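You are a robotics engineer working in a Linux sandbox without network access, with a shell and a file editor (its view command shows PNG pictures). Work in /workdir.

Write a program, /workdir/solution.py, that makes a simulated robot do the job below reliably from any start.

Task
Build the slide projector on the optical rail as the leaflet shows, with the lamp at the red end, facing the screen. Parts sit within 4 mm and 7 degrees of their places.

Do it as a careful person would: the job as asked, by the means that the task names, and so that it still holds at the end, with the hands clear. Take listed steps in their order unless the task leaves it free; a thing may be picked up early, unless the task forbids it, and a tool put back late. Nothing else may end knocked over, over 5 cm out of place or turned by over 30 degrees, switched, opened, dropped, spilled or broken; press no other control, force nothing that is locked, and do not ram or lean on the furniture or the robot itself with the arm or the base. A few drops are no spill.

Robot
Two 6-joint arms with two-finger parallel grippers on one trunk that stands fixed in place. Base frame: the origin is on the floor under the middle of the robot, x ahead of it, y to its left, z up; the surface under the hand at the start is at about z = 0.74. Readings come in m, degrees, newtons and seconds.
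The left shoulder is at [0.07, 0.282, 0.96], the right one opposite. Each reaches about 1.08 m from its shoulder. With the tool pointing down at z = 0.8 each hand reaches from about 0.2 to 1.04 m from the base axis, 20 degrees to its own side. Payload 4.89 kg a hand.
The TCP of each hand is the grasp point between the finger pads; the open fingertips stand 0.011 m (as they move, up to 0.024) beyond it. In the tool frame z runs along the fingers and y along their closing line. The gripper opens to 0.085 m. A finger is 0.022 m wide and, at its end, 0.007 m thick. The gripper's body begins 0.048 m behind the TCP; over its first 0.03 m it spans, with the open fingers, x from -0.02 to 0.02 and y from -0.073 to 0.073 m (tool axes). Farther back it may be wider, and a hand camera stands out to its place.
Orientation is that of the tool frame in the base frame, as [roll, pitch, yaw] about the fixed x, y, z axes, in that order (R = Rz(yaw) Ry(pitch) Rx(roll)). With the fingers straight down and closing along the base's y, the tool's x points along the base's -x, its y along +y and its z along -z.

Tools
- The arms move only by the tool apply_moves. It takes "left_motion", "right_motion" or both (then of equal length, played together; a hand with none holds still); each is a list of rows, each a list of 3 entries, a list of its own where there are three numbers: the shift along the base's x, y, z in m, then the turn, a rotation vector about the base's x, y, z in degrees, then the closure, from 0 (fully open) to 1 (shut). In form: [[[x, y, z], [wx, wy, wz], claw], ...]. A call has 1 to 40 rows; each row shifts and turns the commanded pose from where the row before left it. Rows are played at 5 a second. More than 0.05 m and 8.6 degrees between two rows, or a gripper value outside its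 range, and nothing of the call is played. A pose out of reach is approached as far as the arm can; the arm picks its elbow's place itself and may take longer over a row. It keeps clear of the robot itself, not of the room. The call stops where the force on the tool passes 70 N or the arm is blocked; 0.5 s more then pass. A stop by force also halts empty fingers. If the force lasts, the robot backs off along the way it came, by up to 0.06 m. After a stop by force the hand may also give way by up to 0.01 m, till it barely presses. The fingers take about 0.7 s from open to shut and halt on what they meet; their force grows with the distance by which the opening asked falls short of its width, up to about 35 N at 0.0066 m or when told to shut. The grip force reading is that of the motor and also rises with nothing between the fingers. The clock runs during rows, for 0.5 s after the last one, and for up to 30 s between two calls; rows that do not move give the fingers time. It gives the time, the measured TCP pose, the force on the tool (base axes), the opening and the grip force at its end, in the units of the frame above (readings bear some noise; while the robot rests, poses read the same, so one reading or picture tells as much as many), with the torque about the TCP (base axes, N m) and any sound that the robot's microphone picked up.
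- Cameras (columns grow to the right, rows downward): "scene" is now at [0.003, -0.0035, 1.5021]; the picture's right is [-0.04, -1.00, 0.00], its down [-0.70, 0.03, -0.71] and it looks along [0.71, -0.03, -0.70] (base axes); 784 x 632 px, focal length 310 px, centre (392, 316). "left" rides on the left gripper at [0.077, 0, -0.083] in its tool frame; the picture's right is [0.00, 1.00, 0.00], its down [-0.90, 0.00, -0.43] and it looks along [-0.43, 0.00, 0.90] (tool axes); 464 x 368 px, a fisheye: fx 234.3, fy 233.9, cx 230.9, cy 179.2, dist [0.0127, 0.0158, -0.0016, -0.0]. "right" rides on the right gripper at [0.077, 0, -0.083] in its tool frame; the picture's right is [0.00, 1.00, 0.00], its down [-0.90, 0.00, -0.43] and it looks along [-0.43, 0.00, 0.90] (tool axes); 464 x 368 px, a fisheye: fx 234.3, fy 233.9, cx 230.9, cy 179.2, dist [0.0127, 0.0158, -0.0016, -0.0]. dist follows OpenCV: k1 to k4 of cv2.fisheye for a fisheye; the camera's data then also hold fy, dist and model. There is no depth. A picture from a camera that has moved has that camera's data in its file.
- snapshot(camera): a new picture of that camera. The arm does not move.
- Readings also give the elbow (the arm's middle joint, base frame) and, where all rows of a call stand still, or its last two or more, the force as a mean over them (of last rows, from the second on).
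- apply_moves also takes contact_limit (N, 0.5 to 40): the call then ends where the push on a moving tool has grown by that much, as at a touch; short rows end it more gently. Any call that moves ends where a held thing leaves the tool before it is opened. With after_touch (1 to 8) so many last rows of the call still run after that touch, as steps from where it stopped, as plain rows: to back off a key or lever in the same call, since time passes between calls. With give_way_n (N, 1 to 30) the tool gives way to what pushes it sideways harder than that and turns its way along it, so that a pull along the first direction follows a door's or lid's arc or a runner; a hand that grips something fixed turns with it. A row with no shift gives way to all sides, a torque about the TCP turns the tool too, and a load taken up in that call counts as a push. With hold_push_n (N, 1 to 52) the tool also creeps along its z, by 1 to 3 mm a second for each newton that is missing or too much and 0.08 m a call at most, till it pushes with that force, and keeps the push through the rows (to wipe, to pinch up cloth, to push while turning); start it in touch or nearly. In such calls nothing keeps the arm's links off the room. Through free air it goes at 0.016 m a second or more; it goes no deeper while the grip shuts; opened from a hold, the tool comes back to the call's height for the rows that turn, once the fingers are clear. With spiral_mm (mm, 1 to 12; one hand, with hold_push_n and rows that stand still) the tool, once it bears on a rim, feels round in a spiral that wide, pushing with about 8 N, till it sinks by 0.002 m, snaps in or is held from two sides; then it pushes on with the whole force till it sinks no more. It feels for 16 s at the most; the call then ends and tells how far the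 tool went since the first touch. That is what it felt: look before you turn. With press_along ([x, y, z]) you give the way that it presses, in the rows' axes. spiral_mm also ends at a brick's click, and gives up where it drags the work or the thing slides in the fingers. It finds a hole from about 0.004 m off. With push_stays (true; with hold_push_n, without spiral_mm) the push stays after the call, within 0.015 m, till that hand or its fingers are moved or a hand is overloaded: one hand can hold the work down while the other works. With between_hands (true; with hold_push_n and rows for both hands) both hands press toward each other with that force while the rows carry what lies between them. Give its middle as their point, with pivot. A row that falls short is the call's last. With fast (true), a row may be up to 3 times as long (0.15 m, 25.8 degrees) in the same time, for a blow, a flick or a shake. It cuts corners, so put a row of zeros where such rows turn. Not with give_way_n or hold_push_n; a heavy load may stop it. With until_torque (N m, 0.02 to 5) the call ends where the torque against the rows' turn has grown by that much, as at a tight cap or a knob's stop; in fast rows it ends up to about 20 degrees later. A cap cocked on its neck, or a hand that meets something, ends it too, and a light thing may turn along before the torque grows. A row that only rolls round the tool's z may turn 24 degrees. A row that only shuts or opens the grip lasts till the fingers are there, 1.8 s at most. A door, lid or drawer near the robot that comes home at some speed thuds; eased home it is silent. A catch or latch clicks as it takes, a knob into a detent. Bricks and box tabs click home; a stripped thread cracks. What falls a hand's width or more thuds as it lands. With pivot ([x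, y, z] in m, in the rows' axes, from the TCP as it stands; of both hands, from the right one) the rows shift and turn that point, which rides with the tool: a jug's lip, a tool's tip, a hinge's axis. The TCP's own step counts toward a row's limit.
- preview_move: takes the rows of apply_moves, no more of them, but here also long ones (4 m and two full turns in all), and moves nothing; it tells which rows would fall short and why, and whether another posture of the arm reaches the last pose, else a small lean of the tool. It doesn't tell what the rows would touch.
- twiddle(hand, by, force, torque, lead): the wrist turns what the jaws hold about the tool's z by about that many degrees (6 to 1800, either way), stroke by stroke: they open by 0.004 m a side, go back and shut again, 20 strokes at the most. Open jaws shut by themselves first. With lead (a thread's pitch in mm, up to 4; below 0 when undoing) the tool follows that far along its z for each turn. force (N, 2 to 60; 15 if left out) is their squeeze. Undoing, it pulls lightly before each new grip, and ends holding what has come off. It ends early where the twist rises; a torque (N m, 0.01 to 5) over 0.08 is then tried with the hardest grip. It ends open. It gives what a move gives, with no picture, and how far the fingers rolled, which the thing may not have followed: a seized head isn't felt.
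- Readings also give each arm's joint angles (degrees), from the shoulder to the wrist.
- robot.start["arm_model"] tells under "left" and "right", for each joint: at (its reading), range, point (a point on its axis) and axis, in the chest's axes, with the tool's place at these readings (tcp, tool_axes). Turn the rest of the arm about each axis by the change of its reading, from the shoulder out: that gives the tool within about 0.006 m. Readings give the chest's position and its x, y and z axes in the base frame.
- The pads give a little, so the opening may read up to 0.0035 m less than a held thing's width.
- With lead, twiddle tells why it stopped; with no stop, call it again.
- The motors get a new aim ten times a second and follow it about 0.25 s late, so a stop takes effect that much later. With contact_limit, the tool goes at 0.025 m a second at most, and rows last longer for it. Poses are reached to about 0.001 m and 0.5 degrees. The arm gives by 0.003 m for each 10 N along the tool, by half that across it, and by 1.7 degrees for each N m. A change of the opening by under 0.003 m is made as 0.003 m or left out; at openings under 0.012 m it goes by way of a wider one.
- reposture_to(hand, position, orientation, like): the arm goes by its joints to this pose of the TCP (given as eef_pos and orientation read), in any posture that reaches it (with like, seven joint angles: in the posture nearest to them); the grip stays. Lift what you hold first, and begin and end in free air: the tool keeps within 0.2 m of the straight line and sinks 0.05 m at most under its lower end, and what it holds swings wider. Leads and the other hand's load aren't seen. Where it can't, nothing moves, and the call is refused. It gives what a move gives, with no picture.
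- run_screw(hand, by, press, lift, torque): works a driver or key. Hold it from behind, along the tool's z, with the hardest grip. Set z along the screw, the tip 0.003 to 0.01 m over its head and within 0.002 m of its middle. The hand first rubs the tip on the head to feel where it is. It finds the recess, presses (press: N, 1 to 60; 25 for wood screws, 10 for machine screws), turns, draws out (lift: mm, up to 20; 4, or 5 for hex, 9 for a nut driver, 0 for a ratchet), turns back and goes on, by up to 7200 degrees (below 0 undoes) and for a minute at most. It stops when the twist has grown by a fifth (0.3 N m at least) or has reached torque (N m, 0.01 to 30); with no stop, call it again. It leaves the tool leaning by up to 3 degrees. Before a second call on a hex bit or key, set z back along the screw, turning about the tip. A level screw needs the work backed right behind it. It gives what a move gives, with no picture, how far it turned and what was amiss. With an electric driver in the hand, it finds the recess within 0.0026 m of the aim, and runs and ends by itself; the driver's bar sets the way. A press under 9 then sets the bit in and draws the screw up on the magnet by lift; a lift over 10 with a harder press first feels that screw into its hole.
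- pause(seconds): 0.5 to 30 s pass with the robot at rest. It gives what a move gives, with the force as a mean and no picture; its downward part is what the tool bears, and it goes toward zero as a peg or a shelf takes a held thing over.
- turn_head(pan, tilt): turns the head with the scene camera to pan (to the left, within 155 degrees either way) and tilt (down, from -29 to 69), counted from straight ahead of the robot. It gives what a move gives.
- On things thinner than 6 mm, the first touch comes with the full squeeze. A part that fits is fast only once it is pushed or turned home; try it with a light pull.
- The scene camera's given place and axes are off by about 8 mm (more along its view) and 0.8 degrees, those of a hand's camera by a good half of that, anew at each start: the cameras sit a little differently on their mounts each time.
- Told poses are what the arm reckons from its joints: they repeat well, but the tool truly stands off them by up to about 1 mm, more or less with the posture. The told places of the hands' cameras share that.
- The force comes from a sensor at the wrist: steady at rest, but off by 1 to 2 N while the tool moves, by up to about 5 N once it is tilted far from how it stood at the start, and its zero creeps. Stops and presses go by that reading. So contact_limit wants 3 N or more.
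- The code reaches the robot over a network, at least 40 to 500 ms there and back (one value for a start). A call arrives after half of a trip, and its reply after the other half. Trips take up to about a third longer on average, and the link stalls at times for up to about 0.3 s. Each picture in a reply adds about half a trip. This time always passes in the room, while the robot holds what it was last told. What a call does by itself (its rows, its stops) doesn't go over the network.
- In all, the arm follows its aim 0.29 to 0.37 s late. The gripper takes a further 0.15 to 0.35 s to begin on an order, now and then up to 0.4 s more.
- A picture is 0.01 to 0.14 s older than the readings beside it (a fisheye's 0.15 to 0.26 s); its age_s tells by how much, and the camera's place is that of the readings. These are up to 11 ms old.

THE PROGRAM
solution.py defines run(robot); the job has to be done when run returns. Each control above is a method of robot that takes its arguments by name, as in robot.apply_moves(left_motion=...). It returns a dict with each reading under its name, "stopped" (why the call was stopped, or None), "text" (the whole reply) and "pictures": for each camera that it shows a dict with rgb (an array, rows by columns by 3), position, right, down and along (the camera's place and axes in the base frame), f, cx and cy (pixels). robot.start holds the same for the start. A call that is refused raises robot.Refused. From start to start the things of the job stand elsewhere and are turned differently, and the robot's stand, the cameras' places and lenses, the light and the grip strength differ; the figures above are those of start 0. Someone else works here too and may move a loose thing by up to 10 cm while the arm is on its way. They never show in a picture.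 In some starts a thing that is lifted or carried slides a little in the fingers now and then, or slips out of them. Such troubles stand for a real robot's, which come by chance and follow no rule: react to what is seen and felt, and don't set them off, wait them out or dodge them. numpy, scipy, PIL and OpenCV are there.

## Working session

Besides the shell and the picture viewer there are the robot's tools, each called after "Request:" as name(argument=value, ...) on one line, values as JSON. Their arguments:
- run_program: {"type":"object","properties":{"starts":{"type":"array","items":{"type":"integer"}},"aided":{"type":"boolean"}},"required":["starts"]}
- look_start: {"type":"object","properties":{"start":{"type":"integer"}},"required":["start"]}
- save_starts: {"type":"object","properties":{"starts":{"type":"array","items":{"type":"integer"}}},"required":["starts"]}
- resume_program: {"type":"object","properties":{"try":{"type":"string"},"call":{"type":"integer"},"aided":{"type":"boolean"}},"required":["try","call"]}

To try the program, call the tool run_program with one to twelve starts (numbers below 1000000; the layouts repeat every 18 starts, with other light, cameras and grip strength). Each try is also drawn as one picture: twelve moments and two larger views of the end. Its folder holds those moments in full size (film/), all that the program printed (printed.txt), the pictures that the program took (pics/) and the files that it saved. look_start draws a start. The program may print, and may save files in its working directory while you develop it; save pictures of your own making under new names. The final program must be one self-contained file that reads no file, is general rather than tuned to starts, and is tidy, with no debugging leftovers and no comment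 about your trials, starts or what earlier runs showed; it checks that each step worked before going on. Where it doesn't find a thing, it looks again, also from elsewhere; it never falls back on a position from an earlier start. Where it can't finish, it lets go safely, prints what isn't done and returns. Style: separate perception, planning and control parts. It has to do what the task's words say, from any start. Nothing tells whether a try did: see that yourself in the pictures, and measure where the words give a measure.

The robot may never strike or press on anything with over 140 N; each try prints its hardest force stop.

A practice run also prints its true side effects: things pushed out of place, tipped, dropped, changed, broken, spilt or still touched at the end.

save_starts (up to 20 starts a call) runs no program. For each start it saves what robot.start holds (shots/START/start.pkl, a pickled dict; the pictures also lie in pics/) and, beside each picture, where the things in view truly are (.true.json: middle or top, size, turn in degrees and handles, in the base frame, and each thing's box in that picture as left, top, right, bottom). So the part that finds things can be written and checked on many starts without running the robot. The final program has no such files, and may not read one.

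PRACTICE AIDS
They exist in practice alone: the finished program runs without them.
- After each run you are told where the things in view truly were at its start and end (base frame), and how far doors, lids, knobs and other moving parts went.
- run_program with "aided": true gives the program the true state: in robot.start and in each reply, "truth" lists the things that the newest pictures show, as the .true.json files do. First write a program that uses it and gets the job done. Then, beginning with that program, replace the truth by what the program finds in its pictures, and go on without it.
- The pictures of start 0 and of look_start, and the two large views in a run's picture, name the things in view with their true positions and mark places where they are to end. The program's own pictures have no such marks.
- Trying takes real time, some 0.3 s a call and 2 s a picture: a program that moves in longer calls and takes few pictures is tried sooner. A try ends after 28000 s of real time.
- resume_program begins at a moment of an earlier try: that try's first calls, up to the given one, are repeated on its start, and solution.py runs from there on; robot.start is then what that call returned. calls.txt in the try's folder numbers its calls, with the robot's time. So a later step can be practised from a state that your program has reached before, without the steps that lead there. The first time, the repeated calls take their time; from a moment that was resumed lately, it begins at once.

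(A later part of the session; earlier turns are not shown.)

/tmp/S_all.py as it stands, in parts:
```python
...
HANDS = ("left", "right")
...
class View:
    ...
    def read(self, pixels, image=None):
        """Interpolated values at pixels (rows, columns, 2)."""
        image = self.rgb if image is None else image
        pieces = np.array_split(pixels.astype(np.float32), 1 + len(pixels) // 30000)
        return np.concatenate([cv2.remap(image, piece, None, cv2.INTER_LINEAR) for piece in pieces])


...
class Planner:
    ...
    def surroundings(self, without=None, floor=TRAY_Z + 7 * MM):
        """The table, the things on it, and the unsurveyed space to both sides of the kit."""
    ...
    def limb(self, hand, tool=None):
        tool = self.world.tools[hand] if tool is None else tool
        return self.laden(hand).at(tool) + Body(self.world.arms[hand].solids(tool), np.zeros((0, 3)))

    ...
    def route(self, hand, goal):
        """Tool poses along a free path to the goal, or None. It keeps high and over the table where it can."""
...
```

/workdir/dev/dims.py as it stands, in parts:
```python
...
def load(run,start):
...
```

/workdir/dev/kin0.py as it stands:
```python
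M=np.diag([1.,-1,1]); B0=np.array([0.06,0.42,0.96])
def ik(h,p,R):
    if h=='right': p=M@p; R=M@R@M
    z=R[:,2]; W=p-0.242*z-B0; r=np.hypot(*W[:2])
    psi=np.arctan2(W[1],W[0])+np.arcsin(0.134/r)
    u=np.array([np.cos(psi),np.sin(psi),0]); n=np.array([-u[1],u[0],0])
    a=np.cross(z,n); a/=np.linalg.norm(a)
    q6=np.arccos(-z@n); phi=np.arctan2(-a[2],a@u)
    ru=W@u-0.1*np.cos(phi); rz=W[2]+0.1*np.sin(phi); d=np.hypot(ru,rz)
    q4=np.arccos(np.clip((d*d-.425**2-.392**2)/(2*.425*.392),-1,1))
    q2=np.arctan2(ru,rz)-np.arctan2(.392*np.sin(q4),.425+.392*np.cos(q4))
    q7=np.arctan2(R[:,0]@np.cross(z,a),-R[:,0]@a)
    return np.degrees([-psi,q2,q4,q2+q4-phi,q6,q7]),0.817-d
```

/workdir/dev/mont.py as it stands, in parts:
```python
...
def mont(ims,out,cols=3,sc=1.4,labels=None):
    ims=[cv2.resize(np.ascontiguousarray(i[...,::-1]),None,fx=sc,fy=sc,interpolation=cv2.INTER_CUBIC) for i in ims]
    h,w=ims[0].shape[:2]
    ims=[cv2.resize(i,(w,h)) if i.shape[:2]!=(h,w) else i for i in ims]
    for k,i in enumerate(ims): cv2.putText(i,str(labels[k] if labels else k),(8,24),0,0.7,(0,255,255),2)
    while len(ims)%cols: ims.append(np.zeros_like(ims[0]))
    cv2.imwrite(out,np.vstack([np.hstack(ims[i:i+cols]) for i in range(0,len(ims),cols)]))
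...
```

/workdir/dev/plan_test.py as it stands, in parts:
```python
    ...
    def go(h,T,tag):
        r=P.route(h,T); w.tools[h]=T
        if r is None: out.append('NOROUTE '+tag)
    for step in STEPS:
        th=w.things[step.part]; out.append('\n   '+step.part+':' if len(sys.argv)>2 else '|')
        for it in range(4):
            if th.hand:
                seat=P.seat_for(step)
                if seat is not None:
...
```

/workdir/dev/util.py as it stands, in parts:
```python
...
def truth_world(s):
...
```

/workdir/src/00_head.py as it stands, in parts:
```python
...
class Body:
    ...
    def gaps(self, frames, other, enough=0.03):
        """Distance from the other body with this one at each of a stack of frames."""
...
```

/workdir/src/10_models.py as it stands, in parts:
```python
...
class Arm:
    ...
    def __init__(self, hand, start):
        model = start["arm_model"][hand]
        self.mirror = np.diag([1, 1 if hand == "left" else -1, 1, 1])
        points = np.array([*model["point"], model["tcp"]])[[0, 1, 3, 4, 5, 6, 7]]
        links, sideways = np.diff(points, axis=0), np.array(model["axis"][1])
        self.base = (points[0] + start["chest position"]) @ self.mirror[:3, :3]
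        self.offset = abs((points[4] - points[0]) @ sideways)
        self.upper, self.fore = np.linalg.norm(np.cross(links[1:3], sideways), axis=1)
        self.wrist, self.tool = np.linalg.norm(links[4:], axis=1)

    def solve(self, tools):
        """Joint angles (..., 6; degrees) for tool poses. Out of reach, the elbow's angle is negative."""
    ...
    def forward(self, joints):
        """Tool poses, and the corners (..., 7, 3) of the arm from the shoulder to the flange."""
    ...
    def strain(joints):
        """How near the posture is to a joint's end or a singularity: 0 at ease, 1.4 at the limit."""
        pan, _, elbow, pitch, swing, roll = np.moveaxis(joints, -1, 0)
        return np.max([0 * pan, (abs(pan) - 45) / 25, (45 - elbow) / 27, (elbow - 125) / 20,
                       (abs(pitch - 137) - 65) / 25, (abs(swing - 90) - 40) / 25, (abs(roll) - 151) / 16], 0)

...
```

```bash
cd /workdir/dev && cat > /tmp/t.py <<'E'
import sys; sys.path.insert(0,'/workdir/dev')
from util import *
exec(open('/workdir/dev/kin0.py').read())
for s in (0,1,2,5):
    w,st=truth_world(s)
    if s==0: print(st['arm_model'])
    print(st['chest position'],st['chest axes'])
    for h in HANDS:
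        a=w.arms[h];q=a.solve(w.tools[h]); print(h,a.base,a.offset,a.upper,a.fore,a.wrist,a.tool)
        print(q,np.delete(st[h+'_joint angles'],2),ik(h,w.tools[h][:3,3],w.tools[h][:3,:3])[0],abs(a.forward(q)[0]-w.tools[h]).max())
E
python3 /tmp/t.py
```

```text
{'left': {'at': [-4.32, 10.87, 0.0, 99.48, 110.41, 90.02, -4.3], 'range': [[-170.0, 170.0], [-95.0, 112.0], [0.0, 0.0], [2.0, 164.0], [-66.0, 273.0], [-170.0, 170.0], [-175.0, 175.0]], 'point': [[0.06, 0.42, 0.0], [0.0704, 0.2824, 0.0], [0.0704, 0.2824, 0.0], [0.1404, 0.4191, 0.4174], [0.5069, 0.4468, 0.2811], [0.5165, 0.3201, 0.2811], [0.6164, 0.3277, 0.1812]], 'axis': [[0.0, 0.0, -1.0], [-0.0754, 0.9972, 0.0], [0.0, 0.0, 0.0], [-0.0754, 0.9972, 0.0], [0.0754, -0.9972, 0.0], [0.9972, 0.0754, 0.0012], [-0.0012, -0.0004, 1.0]], 'slides': [False, False, False, False, False, False, False], 'tcp': [0.6165, 0.3277, 0.0392], 'tool_axes': [[-1.0, -0.0004, -0.0012], [-0.0004, 1.0, 0.0004], [0.0012, 0.0004, -1.0]]}, 'right': {'at': [8.41, 16.09, 0.0, 89.13, 105.26, 90.05, 8.43], 'range': [[-170.0, 170.0], [-95.0, 112.0], [0.0, 0.0], [2.0, 164.0], [-66.0, 273.0], [-170.0, 170.0], [-175.0, 175.0]], 'point': [[0.06, -0.42, 0.0], [0.0398, -0.2835, 0.0], [0.0398, -0.2835, 0.0], [0.1755, -0.3959, 0.4083], [0.5497, -0.3405, 0.3054], [0.5311, -0.2149, 0.3054], [0.6301, -0.2004, 0.2055]], 'axis': [[0.0, 0.0, 1.0], [-0.1462, 0.9893, 0.0], [0.0, 0.0, 0.0], [-0.1462, 0.9893, 0.0], [0.1462, -0.9893, 0.0], [-0.9893, -0.1462, -0.0007], [0.0008, -0.0007, -1.0]], 'slides': [False, False, False, False, False, False, False], 'tcp': [0.6303, -0.2005, 0.0635], 'tool_axes': [[-1.0, 0.0004, -0.0008], [0.0004, 1.0, -0.0007], [0.0008, -0.0007, -1.0]]}}
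[0.0, -0.0002, 0.96] [[1.0, -0.0002, 0.0], [0.0002, 1.0, 0.0], [0.0, 0.0, 1.0]]
left [0.06   0.4198 0.96  ] 0.13404038 0.42503736762509764 0.3920223474706951 0.1414842040653302 0.14200003521126325
[ -4.3299  12.4762 114.1809 126.7568  89.9925  -4.3299] [ -4.3  10.9  99.5 110.4  90.   -4.3] [ -4.3062  10.869   99.4857 110.4545  89.9925  -4.3062] 2.220446049250313e-16
right [0.06   0.4202 0.96  ] 0.13403060999999997 0.4249754349118365 0.3920419202217957 0.14139045229434694 0.1420001760562289
[  8.4029  16.2666 104.8437 121.1103  90.       8.4029] [  8.4  16.1  89.1 105.3  90.    8.4] [  8.3869  16.089   89.1377 105.2266  90.       8.3869] 1.1102230246251565e-16
[-0.0001, -0.0001, 0.9599] [[1.0, -0.0002, 0.0], [0.0002, 1.0, 0.0], [0.0, 0.0, 1.0]]
left [0.0599 0.4199 0.9599] 0.13405249 0.4249450037808768 0.3919450861910653 0.1414581563572776 0.14210003518648404
[  5.4194  -2.6739 122.9799 120.306   90.       5.4194] [  5.4  -2.6 107.1 104.5  90.    5.4] [  5.4395  -2.6386 107.1236 104.485   90.       5.4395] 1.1102230246251565e-16
right [0.0599 0.4201 0.9599] 0.13405316 0.42495244622042216 0.3919424640090721 0.14139734792420974 0.14200007042251775
[ 17.5537   7.5087 107.4214 114.9301  90.      17.5537] [17.6  8.9 90.5 99.4 90.  17.6] [17.5525  8.8616 90.5241 99.3857 90.     17.5525] 1.1102230246251565e-16
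[0.0, -0.0001, 0.9599] [[1.0, -0.0002, 0.0], [0.0002, 1.0, 0.0], [0.0, 0.0, 1.0]]
left [0.06   0.4199 0.9599] 0.13405422 0.42498512741205313 0.39198694669294853 0.14138847194874124 0.14210035186444825
[-13.1485   1.0033 115.082  116.1827  89.9773 -13.1484] [-13.1   2.1  98.5 100.7  90.  -13.1] [-13.1357   2.0833  98.5435 100.7242  89.9773 -13.1356] 2.0448052973076614e-16
right [0.06   0.4201 0.9599] 0.1339562 0.42502900719950865 0.3920281590845739 0.14144203759844523 0.1420001408450006
[ 15.431   10.0469 115.2245 125.2981  89.9036  15.431 ] [ 15.4   8.8 100.2 109.1  89.9  15.4] [ 15.398    8.7936 100.2572 109.0773  89.9036  15.398 ] 2.220446049250313e-16
[-0.0001, 0.0001, 0.96] [[1.0, 0.0, 0.0], [0.0, 1.0, 0.0], [0.0, 0.0, 1.0]]
left [0.0599 0.4201 0.96  ] 0.13398707999999998 0.42503051158132166 0.39200073249952433 0.14144571396829245 0.14210014074588384
[ -5.3388   5.4013 120.56   125.8617  90.0093  -5.3388] [ -5.3   4.  105.6 109.5  90.   -5.3] [ -5.3509   3.9681 105.587  109.4556  90.0093  -5.3509] 2.220446049250313e-16
right [0.0599 0.4199 0.96  ] 0.13401857 0.4250004654995441 0.391978009115897 0.141444688836308 0.14210007037295935
[ 13.2202   3.0857 112.4269 115.4899  90.0974  13.1202] [ 13.2   4.3  95.7 100.   90.1  13.1] [ 13.2543   4.3354  95.7054 100.018   90.0974  13.1543] 1.1102230246251565e-16
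```

```bash
cd /workdir && python3 - <<'E'
p='src/10_models.py';s=open(p).read()
s=s.replace("self.wrist, self.tool = np.linalg.norm(links[4:], axis=1)","self.wrist, self.tool = np.abs(np.array(model[\"axis\"][5:]) @ (points[6] - points[4]))")
open(p,'w').write(s)
E
(python3 dev/plan_test.py "range(9)" > /tmp/a.txt 2>&1 &  python3 dev/plan_test.py "range(9,18)" > /tmp/b.txt 2>&1; wait); cat /tmp/a.txt /tmp/b.txt
```

```text
[1630, 1482, 1482, 1644, 1730, 1730, 1730] 1.0978007316589355
0 | L46/50/0.8 | L60/10/0.5 | L60/20/0.5 | L80/50/3.3 | R4/0/0.7 | R4/30/0.6 | R4/40/0.7 2s
1 | L46/70/1.8 NOROUTE hover | L60/10/0.6 | L60/30/0.6 | L4/40/1.2 | R4/0/0.8 | R50/10/1.0 | L4/30/0.6 NOROUTE view 3s
2 | L40/10/0.8 R46/90/0.2 L46/40/1.6 | L60/30/0.5 | L60/10/0.8 | L4/0/0.8 | L4/50/1.2 R62/90/0.1 L50/40/1.5 | R50/50/0.7 L62/90/0.2 R4/60/2.5 NOROUTE view | L4/40/0.9 NOROUTE view NOROUTE hover 7s
3 | L40/10/0.5 | L60/30/0.6 | L60/10/2.8 R60/80/0.2 L60/30/1.5 | L4/50/1.0 R4/50/0.8 NOROUTE view NOROUTE hover | R4/10/1.1 | R50/40/2.6 | R4/20/0.4 5s
4 | L46/20/0.5 | L60/30/0.5 | L60/0/0.5 | L4/0/0.8 | L50/40/2.5 NOROUTE view NOROUTE hover | R50/30/1.5 | L4/40/0.8 NOROUTE view NOROUTE hover 3s
5 | L46/30/0.9 | R60/30/0.5 NOROUTE view | L60/30/0.6 | L4/0/0.8 | R50/20/1.2 | R4/30/0.6 | R4/0/0.4 3s
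6 | L40/0/0.3 | L60/0/0.5 | L60/20/0.5 | R4/40/1.3 NOROUTE pick NOROUTE view NOROUTE hover | R4/0/0.7 | R4/0/0.4 | R4/10/0.4 3s
7 | L40/10/0.4 | L60/20/0.6 | L60/30/1.7 | L4/50/1.1 R4/50/0.9 NOROUTE hover | R4/10/1.0 | R50/40/1.8 | R4/20/0.5 3s
8 | L46/70/2.4 NOROUTE pick NOROUTE hover | L60/10/0.5 | L60/20/2.2 | R4/50/2.8 NOROUTE pick NOROUTE view NOROUTE hover | R4/0/0.7 | R50/10/1.1 | R4/10/0.4 4s
[1630, 1482, 1482, 1644, 1730, 1730, 1730] 1.0981595516204834
9 | L40/10/0.4 | R60/30/0.5 | L60/30/0.6 | L4/0/0.8 | R50/30/1.5 | R4/40/1.0 | R4/0/0.4 2s
10 | L52/50/1.4 | L60/0/0.5 | L60/20/0.5 | L80/40/3.1 | R4/10/1.0 | R4/40/0.8 | R4/30/0.6 2s
11 | L40/0/0.3 | L60/0/0.5 | L60/20/0.5 | L80/40/3.1 | R4/0/0.7 | R4/30/0.6 | R4/10/0.4 2s
12 | L46/70/0.4 R46/150/0.3 L46/40/1.0 | L60/30/0.5 | L12/0/1.1 | L4/0/0.8 | L50/40/2.6 NOROUTE view NOROUTE hover | L4/50/2.6 | L4/30/0.6 NOROUTE hover 7s
13 | L46/90/0.6 R40/0/0.3 NOROUTE view NOROUTE hover | R60/20/0.5 NOROUTE view NOROUTE hover | L60/30/0.6 | L4/30/1.0 | R4/0/0.7 | R4/10/0.4 | R4/10/0.5 4s
14 | L40/0/0.3 | L60/0/0.5 | L60/20/0.5 | L80/40/3.1 | R4/0/0.7 | R4/30/0.6 | R4/20/0.5 2s
15 | L40/0/0.3 | L60/0/0.5 | L60/20/0.5 | L4/50/2.3 | R4/0/0.7 | R4/30/0.7 | L4/10/0.5 NOROUTE view 2s
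16 | L46/30/0.8 | L60/30/0.5 | L60/30/0.5 | L4/0/0.8 | R50/30/1.5 | R4/30/0.6 | R4/10/0.4 2s
17 | L52/100/1.0 R46/40/0.7 | L60/30/0.6 | L60/30/0.6 | L4/0/0.7 | R50/30/1.6 | R50/20/1.2 | R4/10/0.4 3s
```

```bash
cd /workdir && cat dev/mont.py dev/ortho.py | head -70; python3 - <<'E'
import cv2,numpy as np
ims=[cv2.imread(f'/workdir/shots/{s}/pics/000_scene.png') for s in (0,4,8,13)]
cv2.imwrite('/workdir/v/a.png',np.vstack([np.hstack(ims[:2]),np.hstack(ims[2:])]))
E
```

```text
import sys,pickle,cv2,numpy as np
def mont(ims,out,cols=3,sc=1.4,labels=None):
    ims=[cv2.resize(np.ascontiguousarray(i[...,::-1]),None,fx=sc,fy=sc,interpolation=cv2.INTER_CUBIC) for i in ims]
    h,w=ims[0].shape[:2]
    ims=[cv2.resize(i,(w,h)) if i.shape[:2]!=(h,w) else i for i in ims]
    for k,i in enumerate(ims): cv2.putText(i,str(labels[k] if labels else k),(8,24),0,0.7,(0,255,255),2)
    while len(ims)%cols: ims.append(np.zeros_like(ims[0]))
    cv2.imwrite(out,np.vstack([np.hstack(ims[i:i+cols]) for i in range(0,len(ims),cols)]))
if __name__=='__main__':
    L=pickle.load(open(sys.argv[1],'rb')); idx=eval(sys.argv[2])
    mont([L[i]['rgb'][::-1,::-1] if L[i]['cam']!='scene' else L[i]['rgb'] for i in idx],'v/m.png',int(sys.argv[3]),float(sys.argv[4]),[f"{i} {L[i].get('tag','')}" for i in idx])
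import sys; sys.path.insert(0,'/workdir/dev')
from base import *
def proj(c,P):
    X=(P-c['position'])@np.array([c['right'],c['down'],c['along']]).T
    r=np.hypot(X[...,0],X[...,1]); th=np.arctan2(r,X[...,2])
    if 'dist' in c:
        k=c['dist']; d=th*(1+k[0]*th**2+k[1]*th**4+k[2]*th**6+k[3]*th**8)/r
    else: d=1/X[...,2]
    return np.stack([c['f']*d*X[...,0]+c['cx'],c.get('fy',c['f'])*d*X[...,1]+c['cy']],-1)
def ortho(c,o,a,b,ra,rb,ppm,grid=10,gamma=1.0,proj=proj):
    u=np.arange(ra[0],ra[1],1/ppm); v=np.arange(rb[1],rb[0],-1/ppm)
    U,V=np.meshgrid(u,v); P=np.array(o)+(U[...,None]*a+V[...,None]*b)/1000
    m=proj(c,P).astype(np.float32)
    im=cv2.remap(c['rgb'],m[...,0],m[...,1],cv2.INTER_CUBIC)[...,::-1]
    im=np.ascontiguousarray((255*(im/255.)**gamma).astype(np.uint8)); g=im.copy()
    if grid:
        for x in range(int(np.ceil(ra[0]/grid))*grid,ra[1],grid):
            X=int((x-ra[0])*ppm); cv2.line(g,(X,0),(X,9999),(0,255,0),1)
        for y in range(int(np.ceil(rb[0]/grid))*grid,rb[1],grid):
            Y=int((rb[1]-y)*ppm); cv2.line(g,(0,Y),(9999,Y),(0,255,0),1)
        im=cv2.addWeighted(im,.75,g,.25,0)
        for x in range(int(np.ceil(ra[0]/grid))*grid,ra[1],grid): cv2.putText(im,str(x),(int((x-ra[0])*ppm)-8,10),0,0.35,(0,255,255))
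        for y in range(int(np.ceil(rb[0]/grid))*grid,rb[1],grid): cv2.putText(im,str(y),(0,int((rb[1]-y)*ppm)+4),0,0.35,(0,255,255))
    return im
def hs(ims):
    h=max(i.shape[0] for i in ims); return np.hstack([np.pad(i,((0,h-i.shape[0]),(0,4),(0,0))) for i in ims])
def vs(ims):
    w=max(i.shape[1] for i in ims); return np.vstack([np.pad(i,((0,4),(0,w-i.shape[1]),(0,0))) for i in ims])
X,Y,Z=np.eye(3)
```

View /workdir/v/a.png

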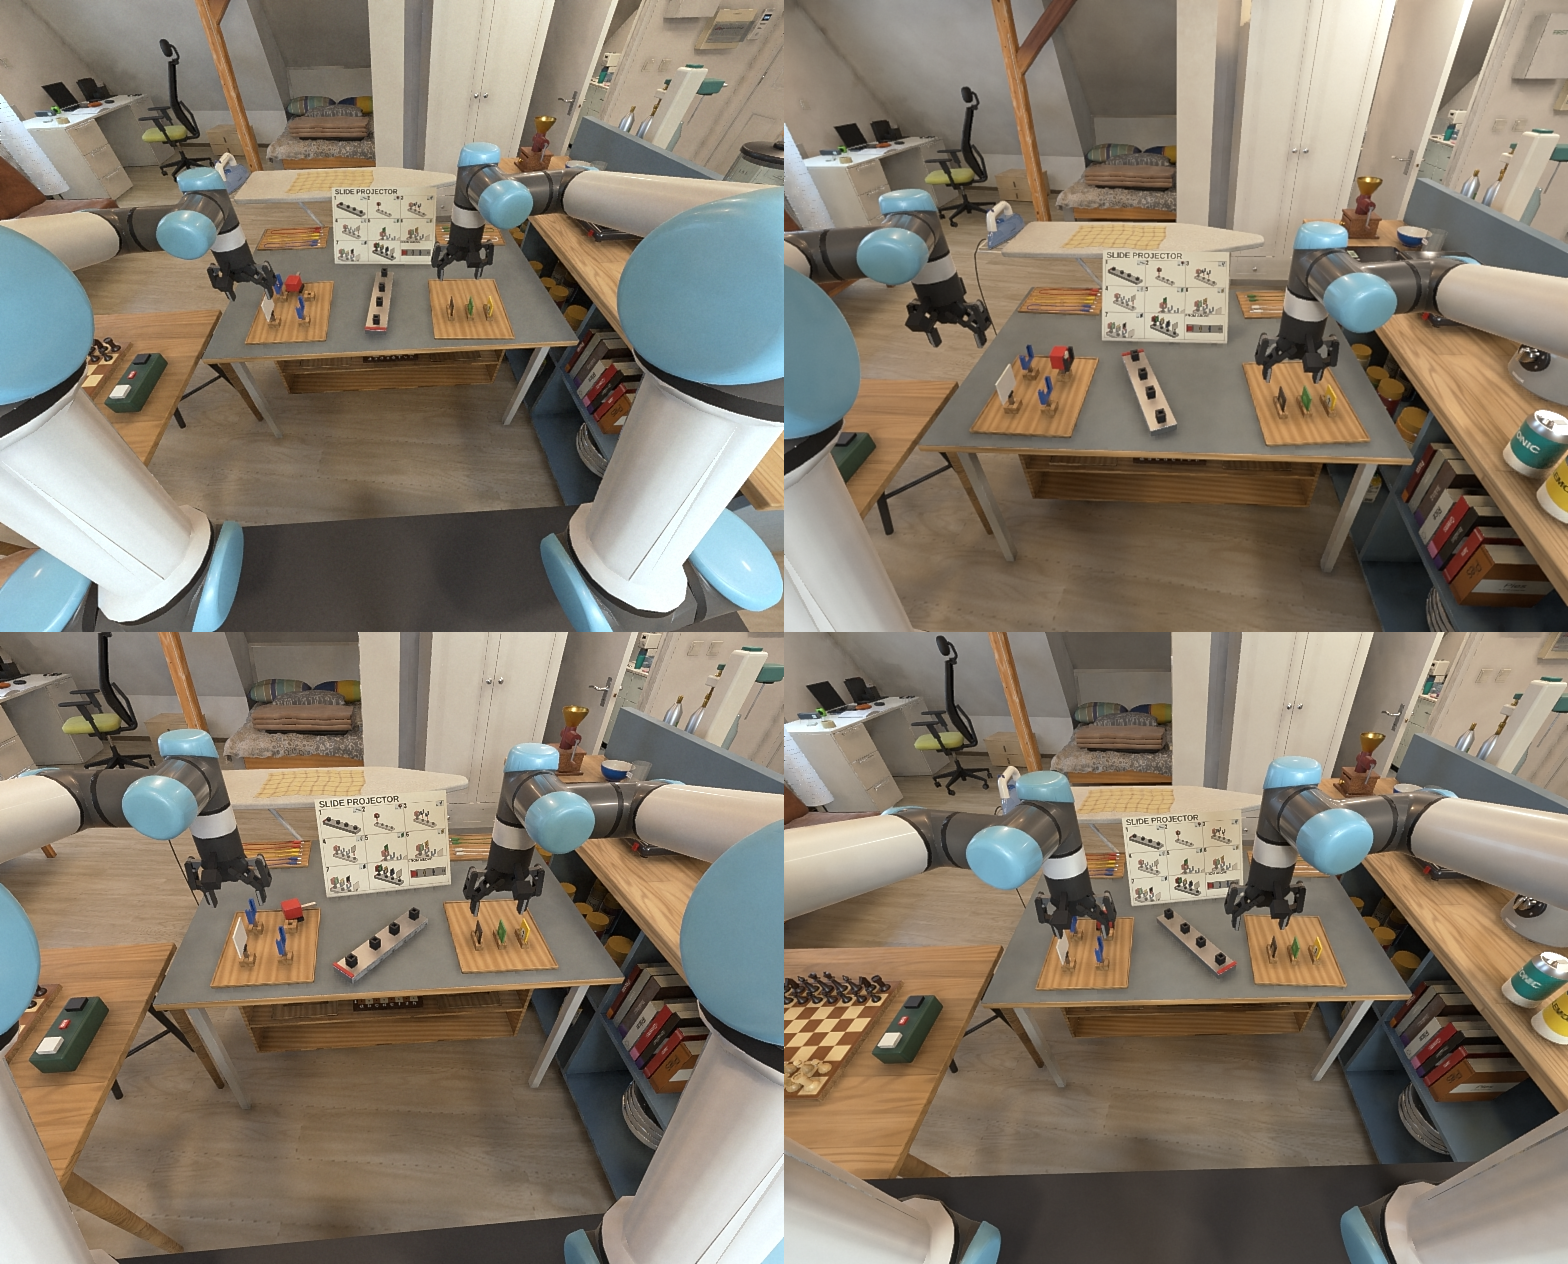

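```bash
cd /workdir && python3 - <<'E'
p='dev/plan_test.py';s=open(p).read()
s=s.replace("""        r=P.route(h,T); w.tools[h]=T
        if r is None: out.append('NOROUTE '+tag)""","""        r=P.route(h,T)
        if r is None:
            a=w.arms[h];E=np.array([w.tools[h],T]);q=a.solve(E)
            out.append(f'\\n NOROUTE {tag} {h} {q.round(0).tolist()} strain {a.strain(q)} env {P.gaps(h,E,P.surroundings())} other {P.gaps(h,E,P.limb(OTHER[h]))}\\n')
        w.tools[h]=T""")
open(p,'w').write(s)
E
python3 dev/plan_test.py "[1,2,3,4,5,6,7,8,12,13]"
```

```text
[1630, 1482, 1482, 1644, 1730, 1730, 1730] 1.1242079734802246
1 | L46/70/1.8 
 NOROUTE hover left [[-5.0, 52.0, 68.0, 139.0, 85.0, -14.0], [40.0, 61.0, 74.0, 185.0, 148.0, -144.0]] strain [-0.      0.7206] env [0.0189 0.014 ] other [0.03   0.0279]
 | L60/10/0.6 | L60/30/0.6 | L4/40/1.2 | R4/0/0.8 | R50/10/1.0 | L4/30/0.6 
 NOROUTE view right [[-12.0, -5.0, 100.0, 95.0, 90.0, -12.0], [8.0, 50.0, 73.0, 168.0, 56.0, 74.0]] strain [-0.  0.] env [0.03   0.0276] other [ 0.03   -0.1028]
 3s
2 | L40/10/0.8 R46/90/0.2 L46/40/1.6 | L60/30/0.5 | L60/10/0.8 | L4/0/0.8 | L4/50/1.2 R62/90/0.1 L50/40/1.5 | R50/50/0.7 L62/90/0.2 R4/60/2.5 
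 NOROUTE view left [[-12.0, -5.0, 100.0, 95.0, 90.0, -12.0], [3.0, 49.0, 55.0, 123.0, 62.0, -137.0]] strain [-0.  0.] env [0.03 0.03] other [ 0.03  -0.015]
 | L4/40/0.9 
 NOROUTE view right [[-12.0, -5.0, 100.0, 95.0, 90.0, -12.0], [25.0, 50.0, 75.0, 179.0, 93.0, 105.0]] strain [-0.  0.] env [0.03   0.0254] other [ 0.03   -0.1022]
 
 NOROUTE hover left [[35.0, 69.0, 41.0, 145.0, 111.0, 27.0], [0.0, 58.0, 39.0, 88.0, 51.0, -104.0]] strain [0.1351 0.2153] env [0.022 0.014] other [-0.1036  0.03  ]
 7s
3 | L40/10/0.5 | L60/30/0.6 | L60/10/2.8 R60/80/0.2 L60/30/1.5 | L4/50/1.0 R4/50/0.8 
 NOROUTE view left [[-12.0, -5.0, 100.0, 95.0, 90.0, -12.0], [19.0, 68.0, 33.0, 141.0, 66.0, -100.0]] strain [-0.      0.4458] env [0.03 0.03] other [ 0.03   -0.0034]
 
 NOROUTE hover right [[10.0, 51.0, 86.0, 198.0, 48.0, -48.0], [-0.0, 54.0, 72.0, 170.0, 62.0, -26.0]] strain [ 0.069 -0.   ] env [0.0123 0.014 ] other [-0.0072  0.03  ]
 | R4/10/1.1 | R50/40/2.6 | R4/20/0.4 5s
4 | L46/20/0.5 | L60/30/0.5 | L60/0/0.5 | L4/0/0.8 | L50/40/2.5 
 NOROUTE view right [[-12.0, -5.0, 100.0, 95.0, 90.0, -12.0], [6.0, 54.0, 43.0, 117.0, 43.0, -100.0]] strain [-0.      0.2911] env [0.03 0.03] other [ 0.03   -0.0025]
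 
 NOROUTE hover left [[30.0, 76.0, 25.0, 126.0, 58.0, -48.0], [14.0, 51.0, 63.0, 148.0, 112.0, 28.0]] strain [0.7519 0.    ] env [0.022  0.0089] other [0.0042 0.03  ]
 | R50/30/1.5 | L4/40/0.8 
 NOROUTE view right [[-12.0, -5.0, 100.0, 95.0, 90.0, -12.0], [17.0, 35.0, 87.0, 162.0, 67.0, 49.0]] strain [-0.  0.] env [0.03 0.03] other [ 0.03   -0.0673]
 
 NOROUTE hover left [[42.0, 70.0, 38.0, 138.0, 118.0, 39.0], [2.0, 36.0, 86.0, 141.0, 54.0, -61.0]] strain [0.2546 0.    ] env [0.022 0.014] other [-0.0536  0.03  ]
 3s
5 | L46/30/0.9 | R60/30/0.5 
 NOROUTE view left [[-12.0, -5.0, 100.0, 95.0, 90.0, -12.0], [5.0, 61.0, 36.0, 81.0, 42.0, -148.0]] strain [-0.      0.3294] env [0.03 0.03] other [0.03   0.0096]
 | L60/30/0.6 | L4/0/0.8 | R50/20/1.2 | R4/30/0.6 | R4/0/0.4 3s
6 | L40/0/0.3 | L60/0/0.5 | L60/20/0.5 | R4/40/1.3 
 NOROUTE pick right [[-12.0, -5.0, 100.0, 95.0, 90.0, -12.0], [51.0, 61.0, 48.0, 137.0, 120.0, 44.0]] strain [-0.      0.2254] env [0.03   0.0218] other [ 0.03   -0.0146]
 
 NOROUTE view left [[-12.0, -5.0, 100.0, 95.0, 90.0, -12.0], [13.0, 59.0, 42.0, 126.0, 67.0, 43.0]] strain [-0.      0.0975] env [0.03 0.03] other [-0.0303 -0.0539]
 
 NOROUTE hover right [[49.0, 65.0, 41.0, 135.0, 119.0, 42.0], [3.0, 55.0, 53.0, 122.0, 52.0, -69.0]] strain [0.1508 0.    ] env [0.018 0.014] other [-0.0392  0.0295]
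 | R4/0/0.7 | R4/0/0.4 | R4/10/0.4 3s
7 | L40/10/0.4 | L60/20/0.6 | L60/30/1.7 | L4/50/1.1 R4/50/0.9 
 NOROUTE hover right [[12.0, 51.0, 87.0, 199.0, 50.0, -47.0], [-1.0, 57.0, 65.0, 162.0, 57.0, -33.0]] strain [ 0.0147 -0.    ] env [0.0205 0.014 ] other [0.0074 0.03  ]
 | R4/10/1.0 | R50/40/1.8 | R4/20/0.5 3s
8 | L46/70/2.4 
 NOROUTE pick left [[-12.0, -5.0, 100.0, 95.0, 90.0, -12.0], [-0.0, 62.0, 43.0, 119.0, 75.0, 133.0]] strain [-0.      0.0695] env [ 0.03   -0.0046] other [0.03 0.03]
 
 NOROUTE hover left [[1.0, 66.0, 38.0, 117.0, 75.0, 134.0], [8.0, 51.0, 103.0, 219.0, 56.0, -14.0]] strain [0.269  0.6801] env [0.0072 0.0109] other [0.03 0.03]
 | L60/10/0.5 | L60/20/2.2 | R4/50/2.8 
 NOROUTE pick right [[-12.0, -5.0, 100.0, 95.0, 90.0, -12.0], [48.0, 72.0, 34.0, 145.0, 125.0, 36.0]] strain [-0.      0.4065] env [0.03   0.0253] other [0.03   0.0018]
 
 NOROUTE view left [[-12.0, -5.0, 100.0, 95.0, 90.0, -12.0], [20.0, 61.0, 46.0, 148.0, 67.0, -99.0]] strain [-0.  0.] env [0.03 0.03] other [ 0.0004 -0.0272]
 
 NOROUTE hover right [[46.0, 80.0, 18.0, 138.0, 124.0, 34.0], [-2.0, 49.0, 78.0, 166.0, 56.0, -35.0]] strain [ 0.9827 -0.    ] env [0.018 0.014] other [-0.0149  0.03  ]
 | R4/0/0.7 | R50/10/1.1 | R4/10/0.4 4s
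12 | L46/70/0.4 R46/150/0.3 L46/40/1.0 | L60/30/0.5 | L12/0/1.1 | L4/0/0.8 | L50/40/2.6 
 NOROUTE view right [[-12.0, -5.0, 100.0, 95.0, 90.0, -12.0], [6.0, 58.0, 42.0, 125.0, 51.0, -128.0]] strain [-0.      0.1254] env [0.03 0.03] other [ 0.03   -0.0073]
 
 NOROUTE hover left [[20.0, 75.0, 23.0, 112.0, 52.0, -68.0], [10.0, 61.0, 43.0, 141.0, 72.0, -23.0]] strain [0.8227 0.0761] env [0.022  0.0089] other [-0.0164  0.0264]
 | L4/50/2.6 | L4/30/0.6 
 NOROUTE hover left [[30.0, 64.0, 47.0, 138.0, 103.0, 24.0], [19.0, 53.0, 51.0, 114.0, 118.0, 67.0]] strain [0. 0.] env [0.022 0.014] other [0.0244 0.03  ]
 7s
13 | L46/90/0.6 R40/0/0.3 
 NOROUTE view left [[-12.0, -5.0, 100.0, 95.0, 90.0, -12.0], [12.0, 56.0, 38.0, 75.0, 45.0, -116.0]] strain [-0.      0.2758] env [0.03 0.03] other [ 0.03   -0.0022]
 
 NOROUTE hover right [[15.0, 31.0, 103.0, 177.0, 62.0, -126.0], [12.0, 32.0, 85.0, 117.0, 90.0, 67.0]] strain [0. 0.] env [0.03  0.014] other [-0.0022  0.03  ]
 | R60/20/0.5 
 NOROUTE view left [[-12.0, -5.0, 100.0, 95.0, 90.0, -12.0], [12.0, 49.0, 47.0, 94.0, 56.0, -94.0]] strain [-0.  0.] env [0.03 0.03] other [ 0.03   -0.0286]
 
 NOROUTE hover right [[30.0, 56.0, 52.0, 119.0, 73.0, -58.0], [12.0, 37.0, 87.0, 142.0, 82.0, -22.0]] strain [0. 0.] env [0.018 0.014] other [-0.0081  0.03  ]
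 | L60/30/0.6 | L4/30/1.0 | R4/0/0.7 | R4/10/0.4 | R4/10/0.5 4s
```

```bash
cd /workdir && python3 - <<'E'
import pickle
for r in ('003_start2','004_start11'):
    L=pickle.load(open(f'runs/{r}/log.pkl','rb')); print([(i,d['cam'][0],d['tag']) for i,d in enumerate(L)])
E
ls v
```

```text
[(0, 's', ''), (1, 'l', ''), (2, 'l', ''), (3, 'l', ''), (4, 'l', ''), (5, 'l', ''), (6, 'l', ''), (7, 'l', ''), (8, 'l', ''), (9, 'l', ''), (10, 'l', ''), (11, 'l', ''), (12, 'l', ''), (13, 'l', ''), (14, 'l', ''), (15, 'l', ''), (16, 'l', ''), (17, 'l', ''), (18, 'l', ''), (19, 'l', ''), (20, 'l', ''), (21, 'l', ''), (22, 'l', ''), (23, 'l', ''), (24, 'r', ''), (25, 'r', ''), (26, 'r', ''), (27, 'r', ''), (28, 'r', ''), (29, 'r', '')]
[(0, 'l', 'rail'), (1, 'l', 'rail'), (2, 'l', 'rail'), (3, 'l', 'rail'), (4, 'l', 'sock'), (5, 'l', 'sock'), (6, 'l', 'sock'), (7, 'l', 'sock'), (8, 'l', 'far'), (9, 'l', 'far'), (10, 'l', 'top'), (11, 'l', 'htop'), (12, 'l', 'ltop'), (13, 'l', 'l'), (14, 'l', 'lfront'), (15, 'l', 'hfront'), (16, 'l', 'hside'), (17, 'l', 'scr'), (18, 'l', 'scr'), (19, 'r', 'far'), (20, 'r', 'leaf'), (21, 'r', 'far'), (22, 'l', 'g'), (23, 'l', 'g'), (24, 'l', 'g'), (25, 'l', 'g'), (26, 'l', 'g'), (27, 'l', 'g'), (28, 'l', 'g'), (29, 'l', 'g')]
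a.png
m.png
m1.png
m2.png
sc0.png
sc1.png
sc2.png
```

```bash
cd /workdir && python3 dev/mont.py runs/003_start2/log.pkl "[24,25,26,27,28,29]" 3 1.4
```

```text
(no output)
```

View /workdir/v/m.png

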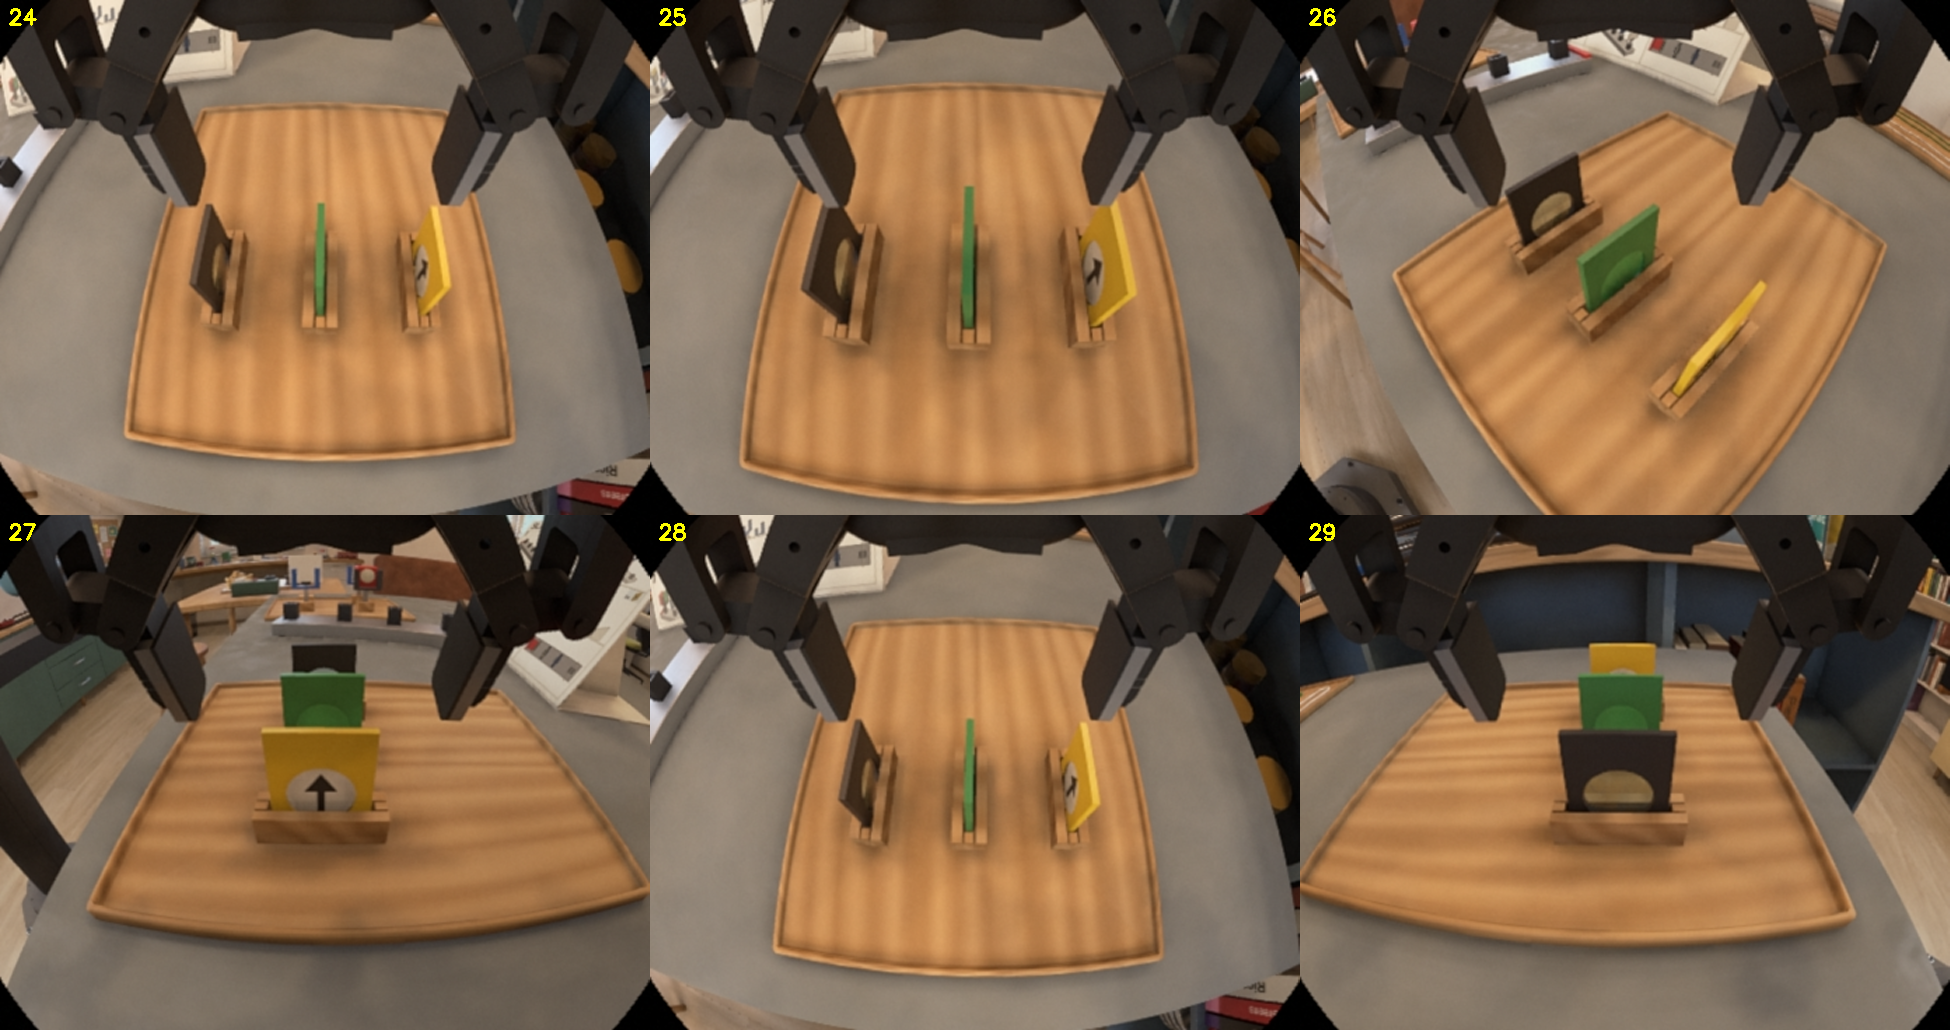

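```bash
cd /workdir && cat > /tmp/t.py <<'E'
import sys; sys.path.insert(0,'/workdir/dev')
from util import *
from mont import mont
ims=[pickle.load(open(f'shots/{s}/start.pkl','rb'))['pictures']['left']['rgb'][::-1,::-1] for s in range(18)]
mont(ims,'v/m.png',5,.85)
E
python3 /tmp/t.py
```

```text
(no output)
```

View /workdir/v/m.png

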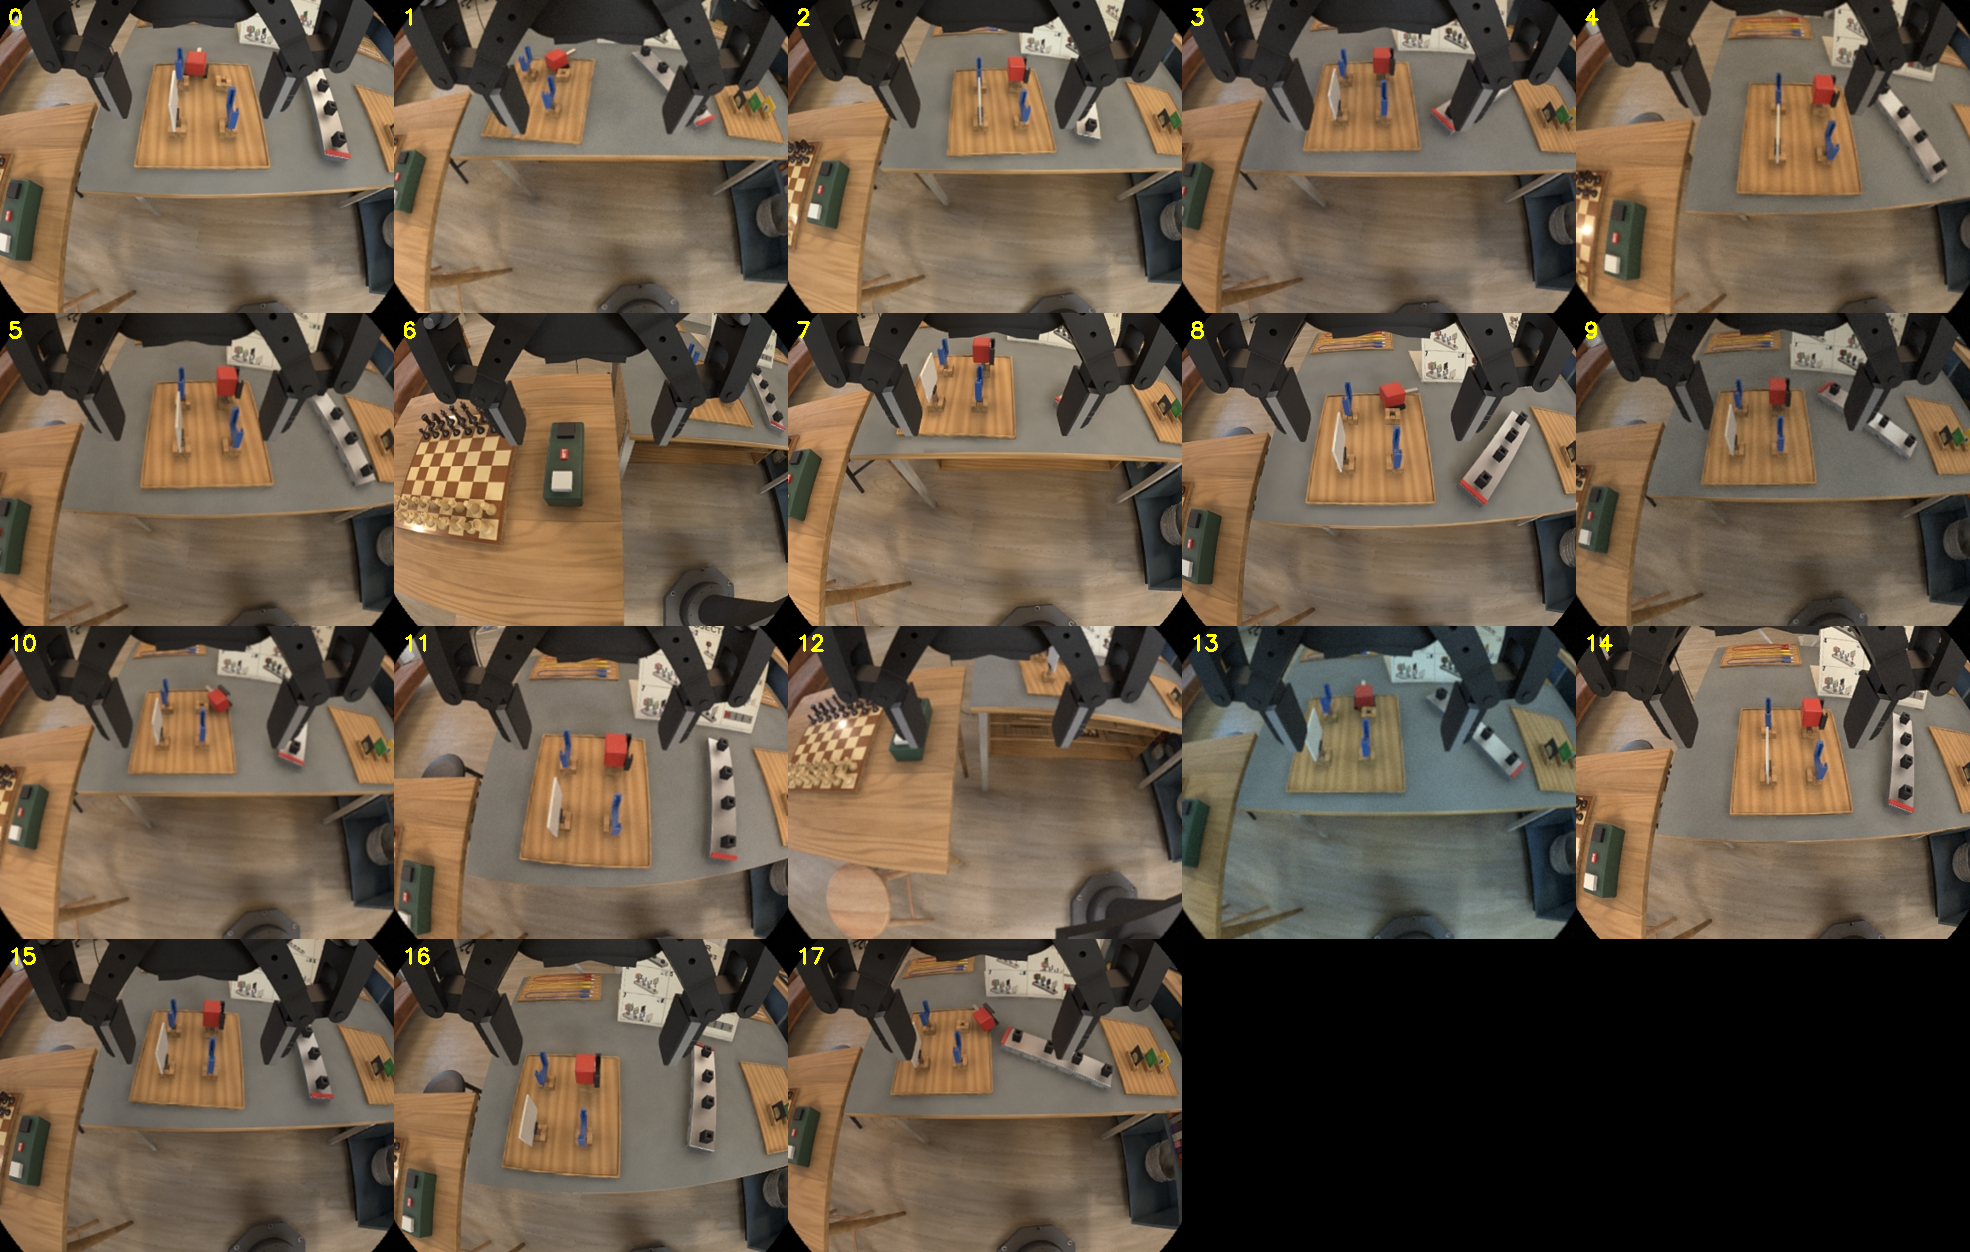

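Request:
save_starts(starts=[18,19,20,21,22,23,24,25,26,27,28,29,30,31,32,33,34,35,36,37])

```text
shots/18: start.pkl, pics/000_scene.true.json, pics/000_right.true.json, pics/000_left.true.json
shots/19: start.pkl, pics/000_scene.true.json, pics/000_right.true.json, pics/000_left.true.json
shots/20: start.pkl, pics/000_scene.true.json, pics/000_right.true.json, pics/000_left.true.json
shots/21: start.pkl, pics/000_scene.true.json, pics/000_right.true.json, pics/000_left.true.json
shots/22: start.pkl, pics/000_scene.true.json, pics/000_right.true.json, pics/000_left.true.json
shots/23: start.pkl, pics/000_scene.true.json, pics/000_right.true.json, pics/000_left.true.json
shots/24: start.pkl, pics/000_scene.true.json, pics/000_right.true.json, pics/000_left.true.json
shots/25: start.pkl, pics/000_scene.true.json, pics/000_right.true.json, pics/000_left.true.json
shots/26: start.pkl, pics/000_scene.true.json, pics/000_right.true.json, pics/000_left.true.json
shots/27: start.pkl, pics/000_scene.true.json, pics/000_right.true.json, pics/000_left.true.json
shots/28: start.pkl, pics/000_scene.true.json, pics/000_right.true.json, pics/000_left.true.json
shots/29: start.pkl, pics/000_scene.true.json, pics/000_right.true.json, pics/000_left.true.json
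shots/30: start.pkl, pics/000_scene.true.json, pics/000_right.true.json, pics/000_left.true.json
shots/31: start.pkl, pics/000_scene.true.json, pics/000_right.true.json, pics/000_left.true.json
shots/32: start.pkl, pics/000_scene.true.json, pics/000_right.true.json, pics/000_left.true.json
shots/33: start.pkl, pics/000_scene.true.json, pics/000_right.true.json, pics/000_left.true.json
shots/34: start.pkl, pics/000_scene.true.json, pics/000_right.true.json, pics/000_left.true.json
shots/35: start.pkl, pics/000_scene.true.json, pics/000_right.true.json, pics/000_left.true.json
shots/36: start.pkl, pics/000_scene.true.json, pics/000_right.true.json, pics/000_left.true.json
shots/37: start.pkl, pics/000_scene.true.json, pics/000_right.true.json, pics/000_left.true.json
```

Request:
save_starts(starts=[38,39,40,41,42,43,44,45,46,47,48,49,50,51,52,53,54,55,56,57])

```text
shots/38: start.pkl, pics/000_scene.true.json, pics/000_right.true.json, pics/000_left.true.json
shots/39: start.pkl, pics/000_scene.true.json, pics/000_right.true.json, pics/000_left.true.json
shots/40: start.pkl, pics/000_scene.true.json, pics/000_right.true.json, pics/000_left.true.json
shots/41: start.pkl, pics/000_scene.true.json, pics/000_right.true.json, pics/000_left.true.json
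shots/42: start.pkl, pics/000_scene.true.json, pics/000_right.true.json, pics/000_left.true.json
shots/43: start.pkl, pics/000_scene.true.json, pics/000_right.true.json, pics/000_left.true.json
shots/44: start.pkl, pics/000_scene.true.json, pics/000_right.true.json, pics/000_left.true.json
shots/45: start.pkl, pics/000_scene.true.json, pics/000_right.true.json, pics/000_left.true.json
shots/46: start.pkl, pics/000_scene.true.json, pics/000_right.true.json, pics/000_left.true.json
shots/47: start.pkl, pics/000_scene.true.json, pics/000_right.true.json, pics/000_left.true.json
shots/48: start.pkl, pics/000_scene.true.json, pics/000_right.true.json, pics/000_left.true.json
shots/49: start.pkl, pics/000_scene.true.json, pics/000_right.true.json, pics/000_left.true.json
shots/50: start.pkl, pics/000_scene.true.json, pics/000_right.true.json, pics/000_left.true.json
shots/51: start.pkl, pics/000_scene.true.json, pics/000_right.true.json, pics/000_left.true.json
shots/52: start.pkl, pics/000_scene.true.json, pics/000_right.true.json, pics/000_left.true.json
shots/53: start.pkl, pics/000_scene.true.json, pics/000_right.true.json, pics/000_left.true.json
shots/54: start.pkl, pics/000_scene.true.json, pics/000_right.true.json, pics/000_left.true.json
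shots/55: start.pkl, pics/000_scene.true.json, pics/000_right.true.json, pics/000_left.true.json
shots/56: start.pkl, pics/000_scene.true.json, pics/000_right.true.json, pics/000_left.true.json
shots/57: start.pkl, pics/000_scene.true.json, pics/000_right.true.json, pics/000_left.true.json
```

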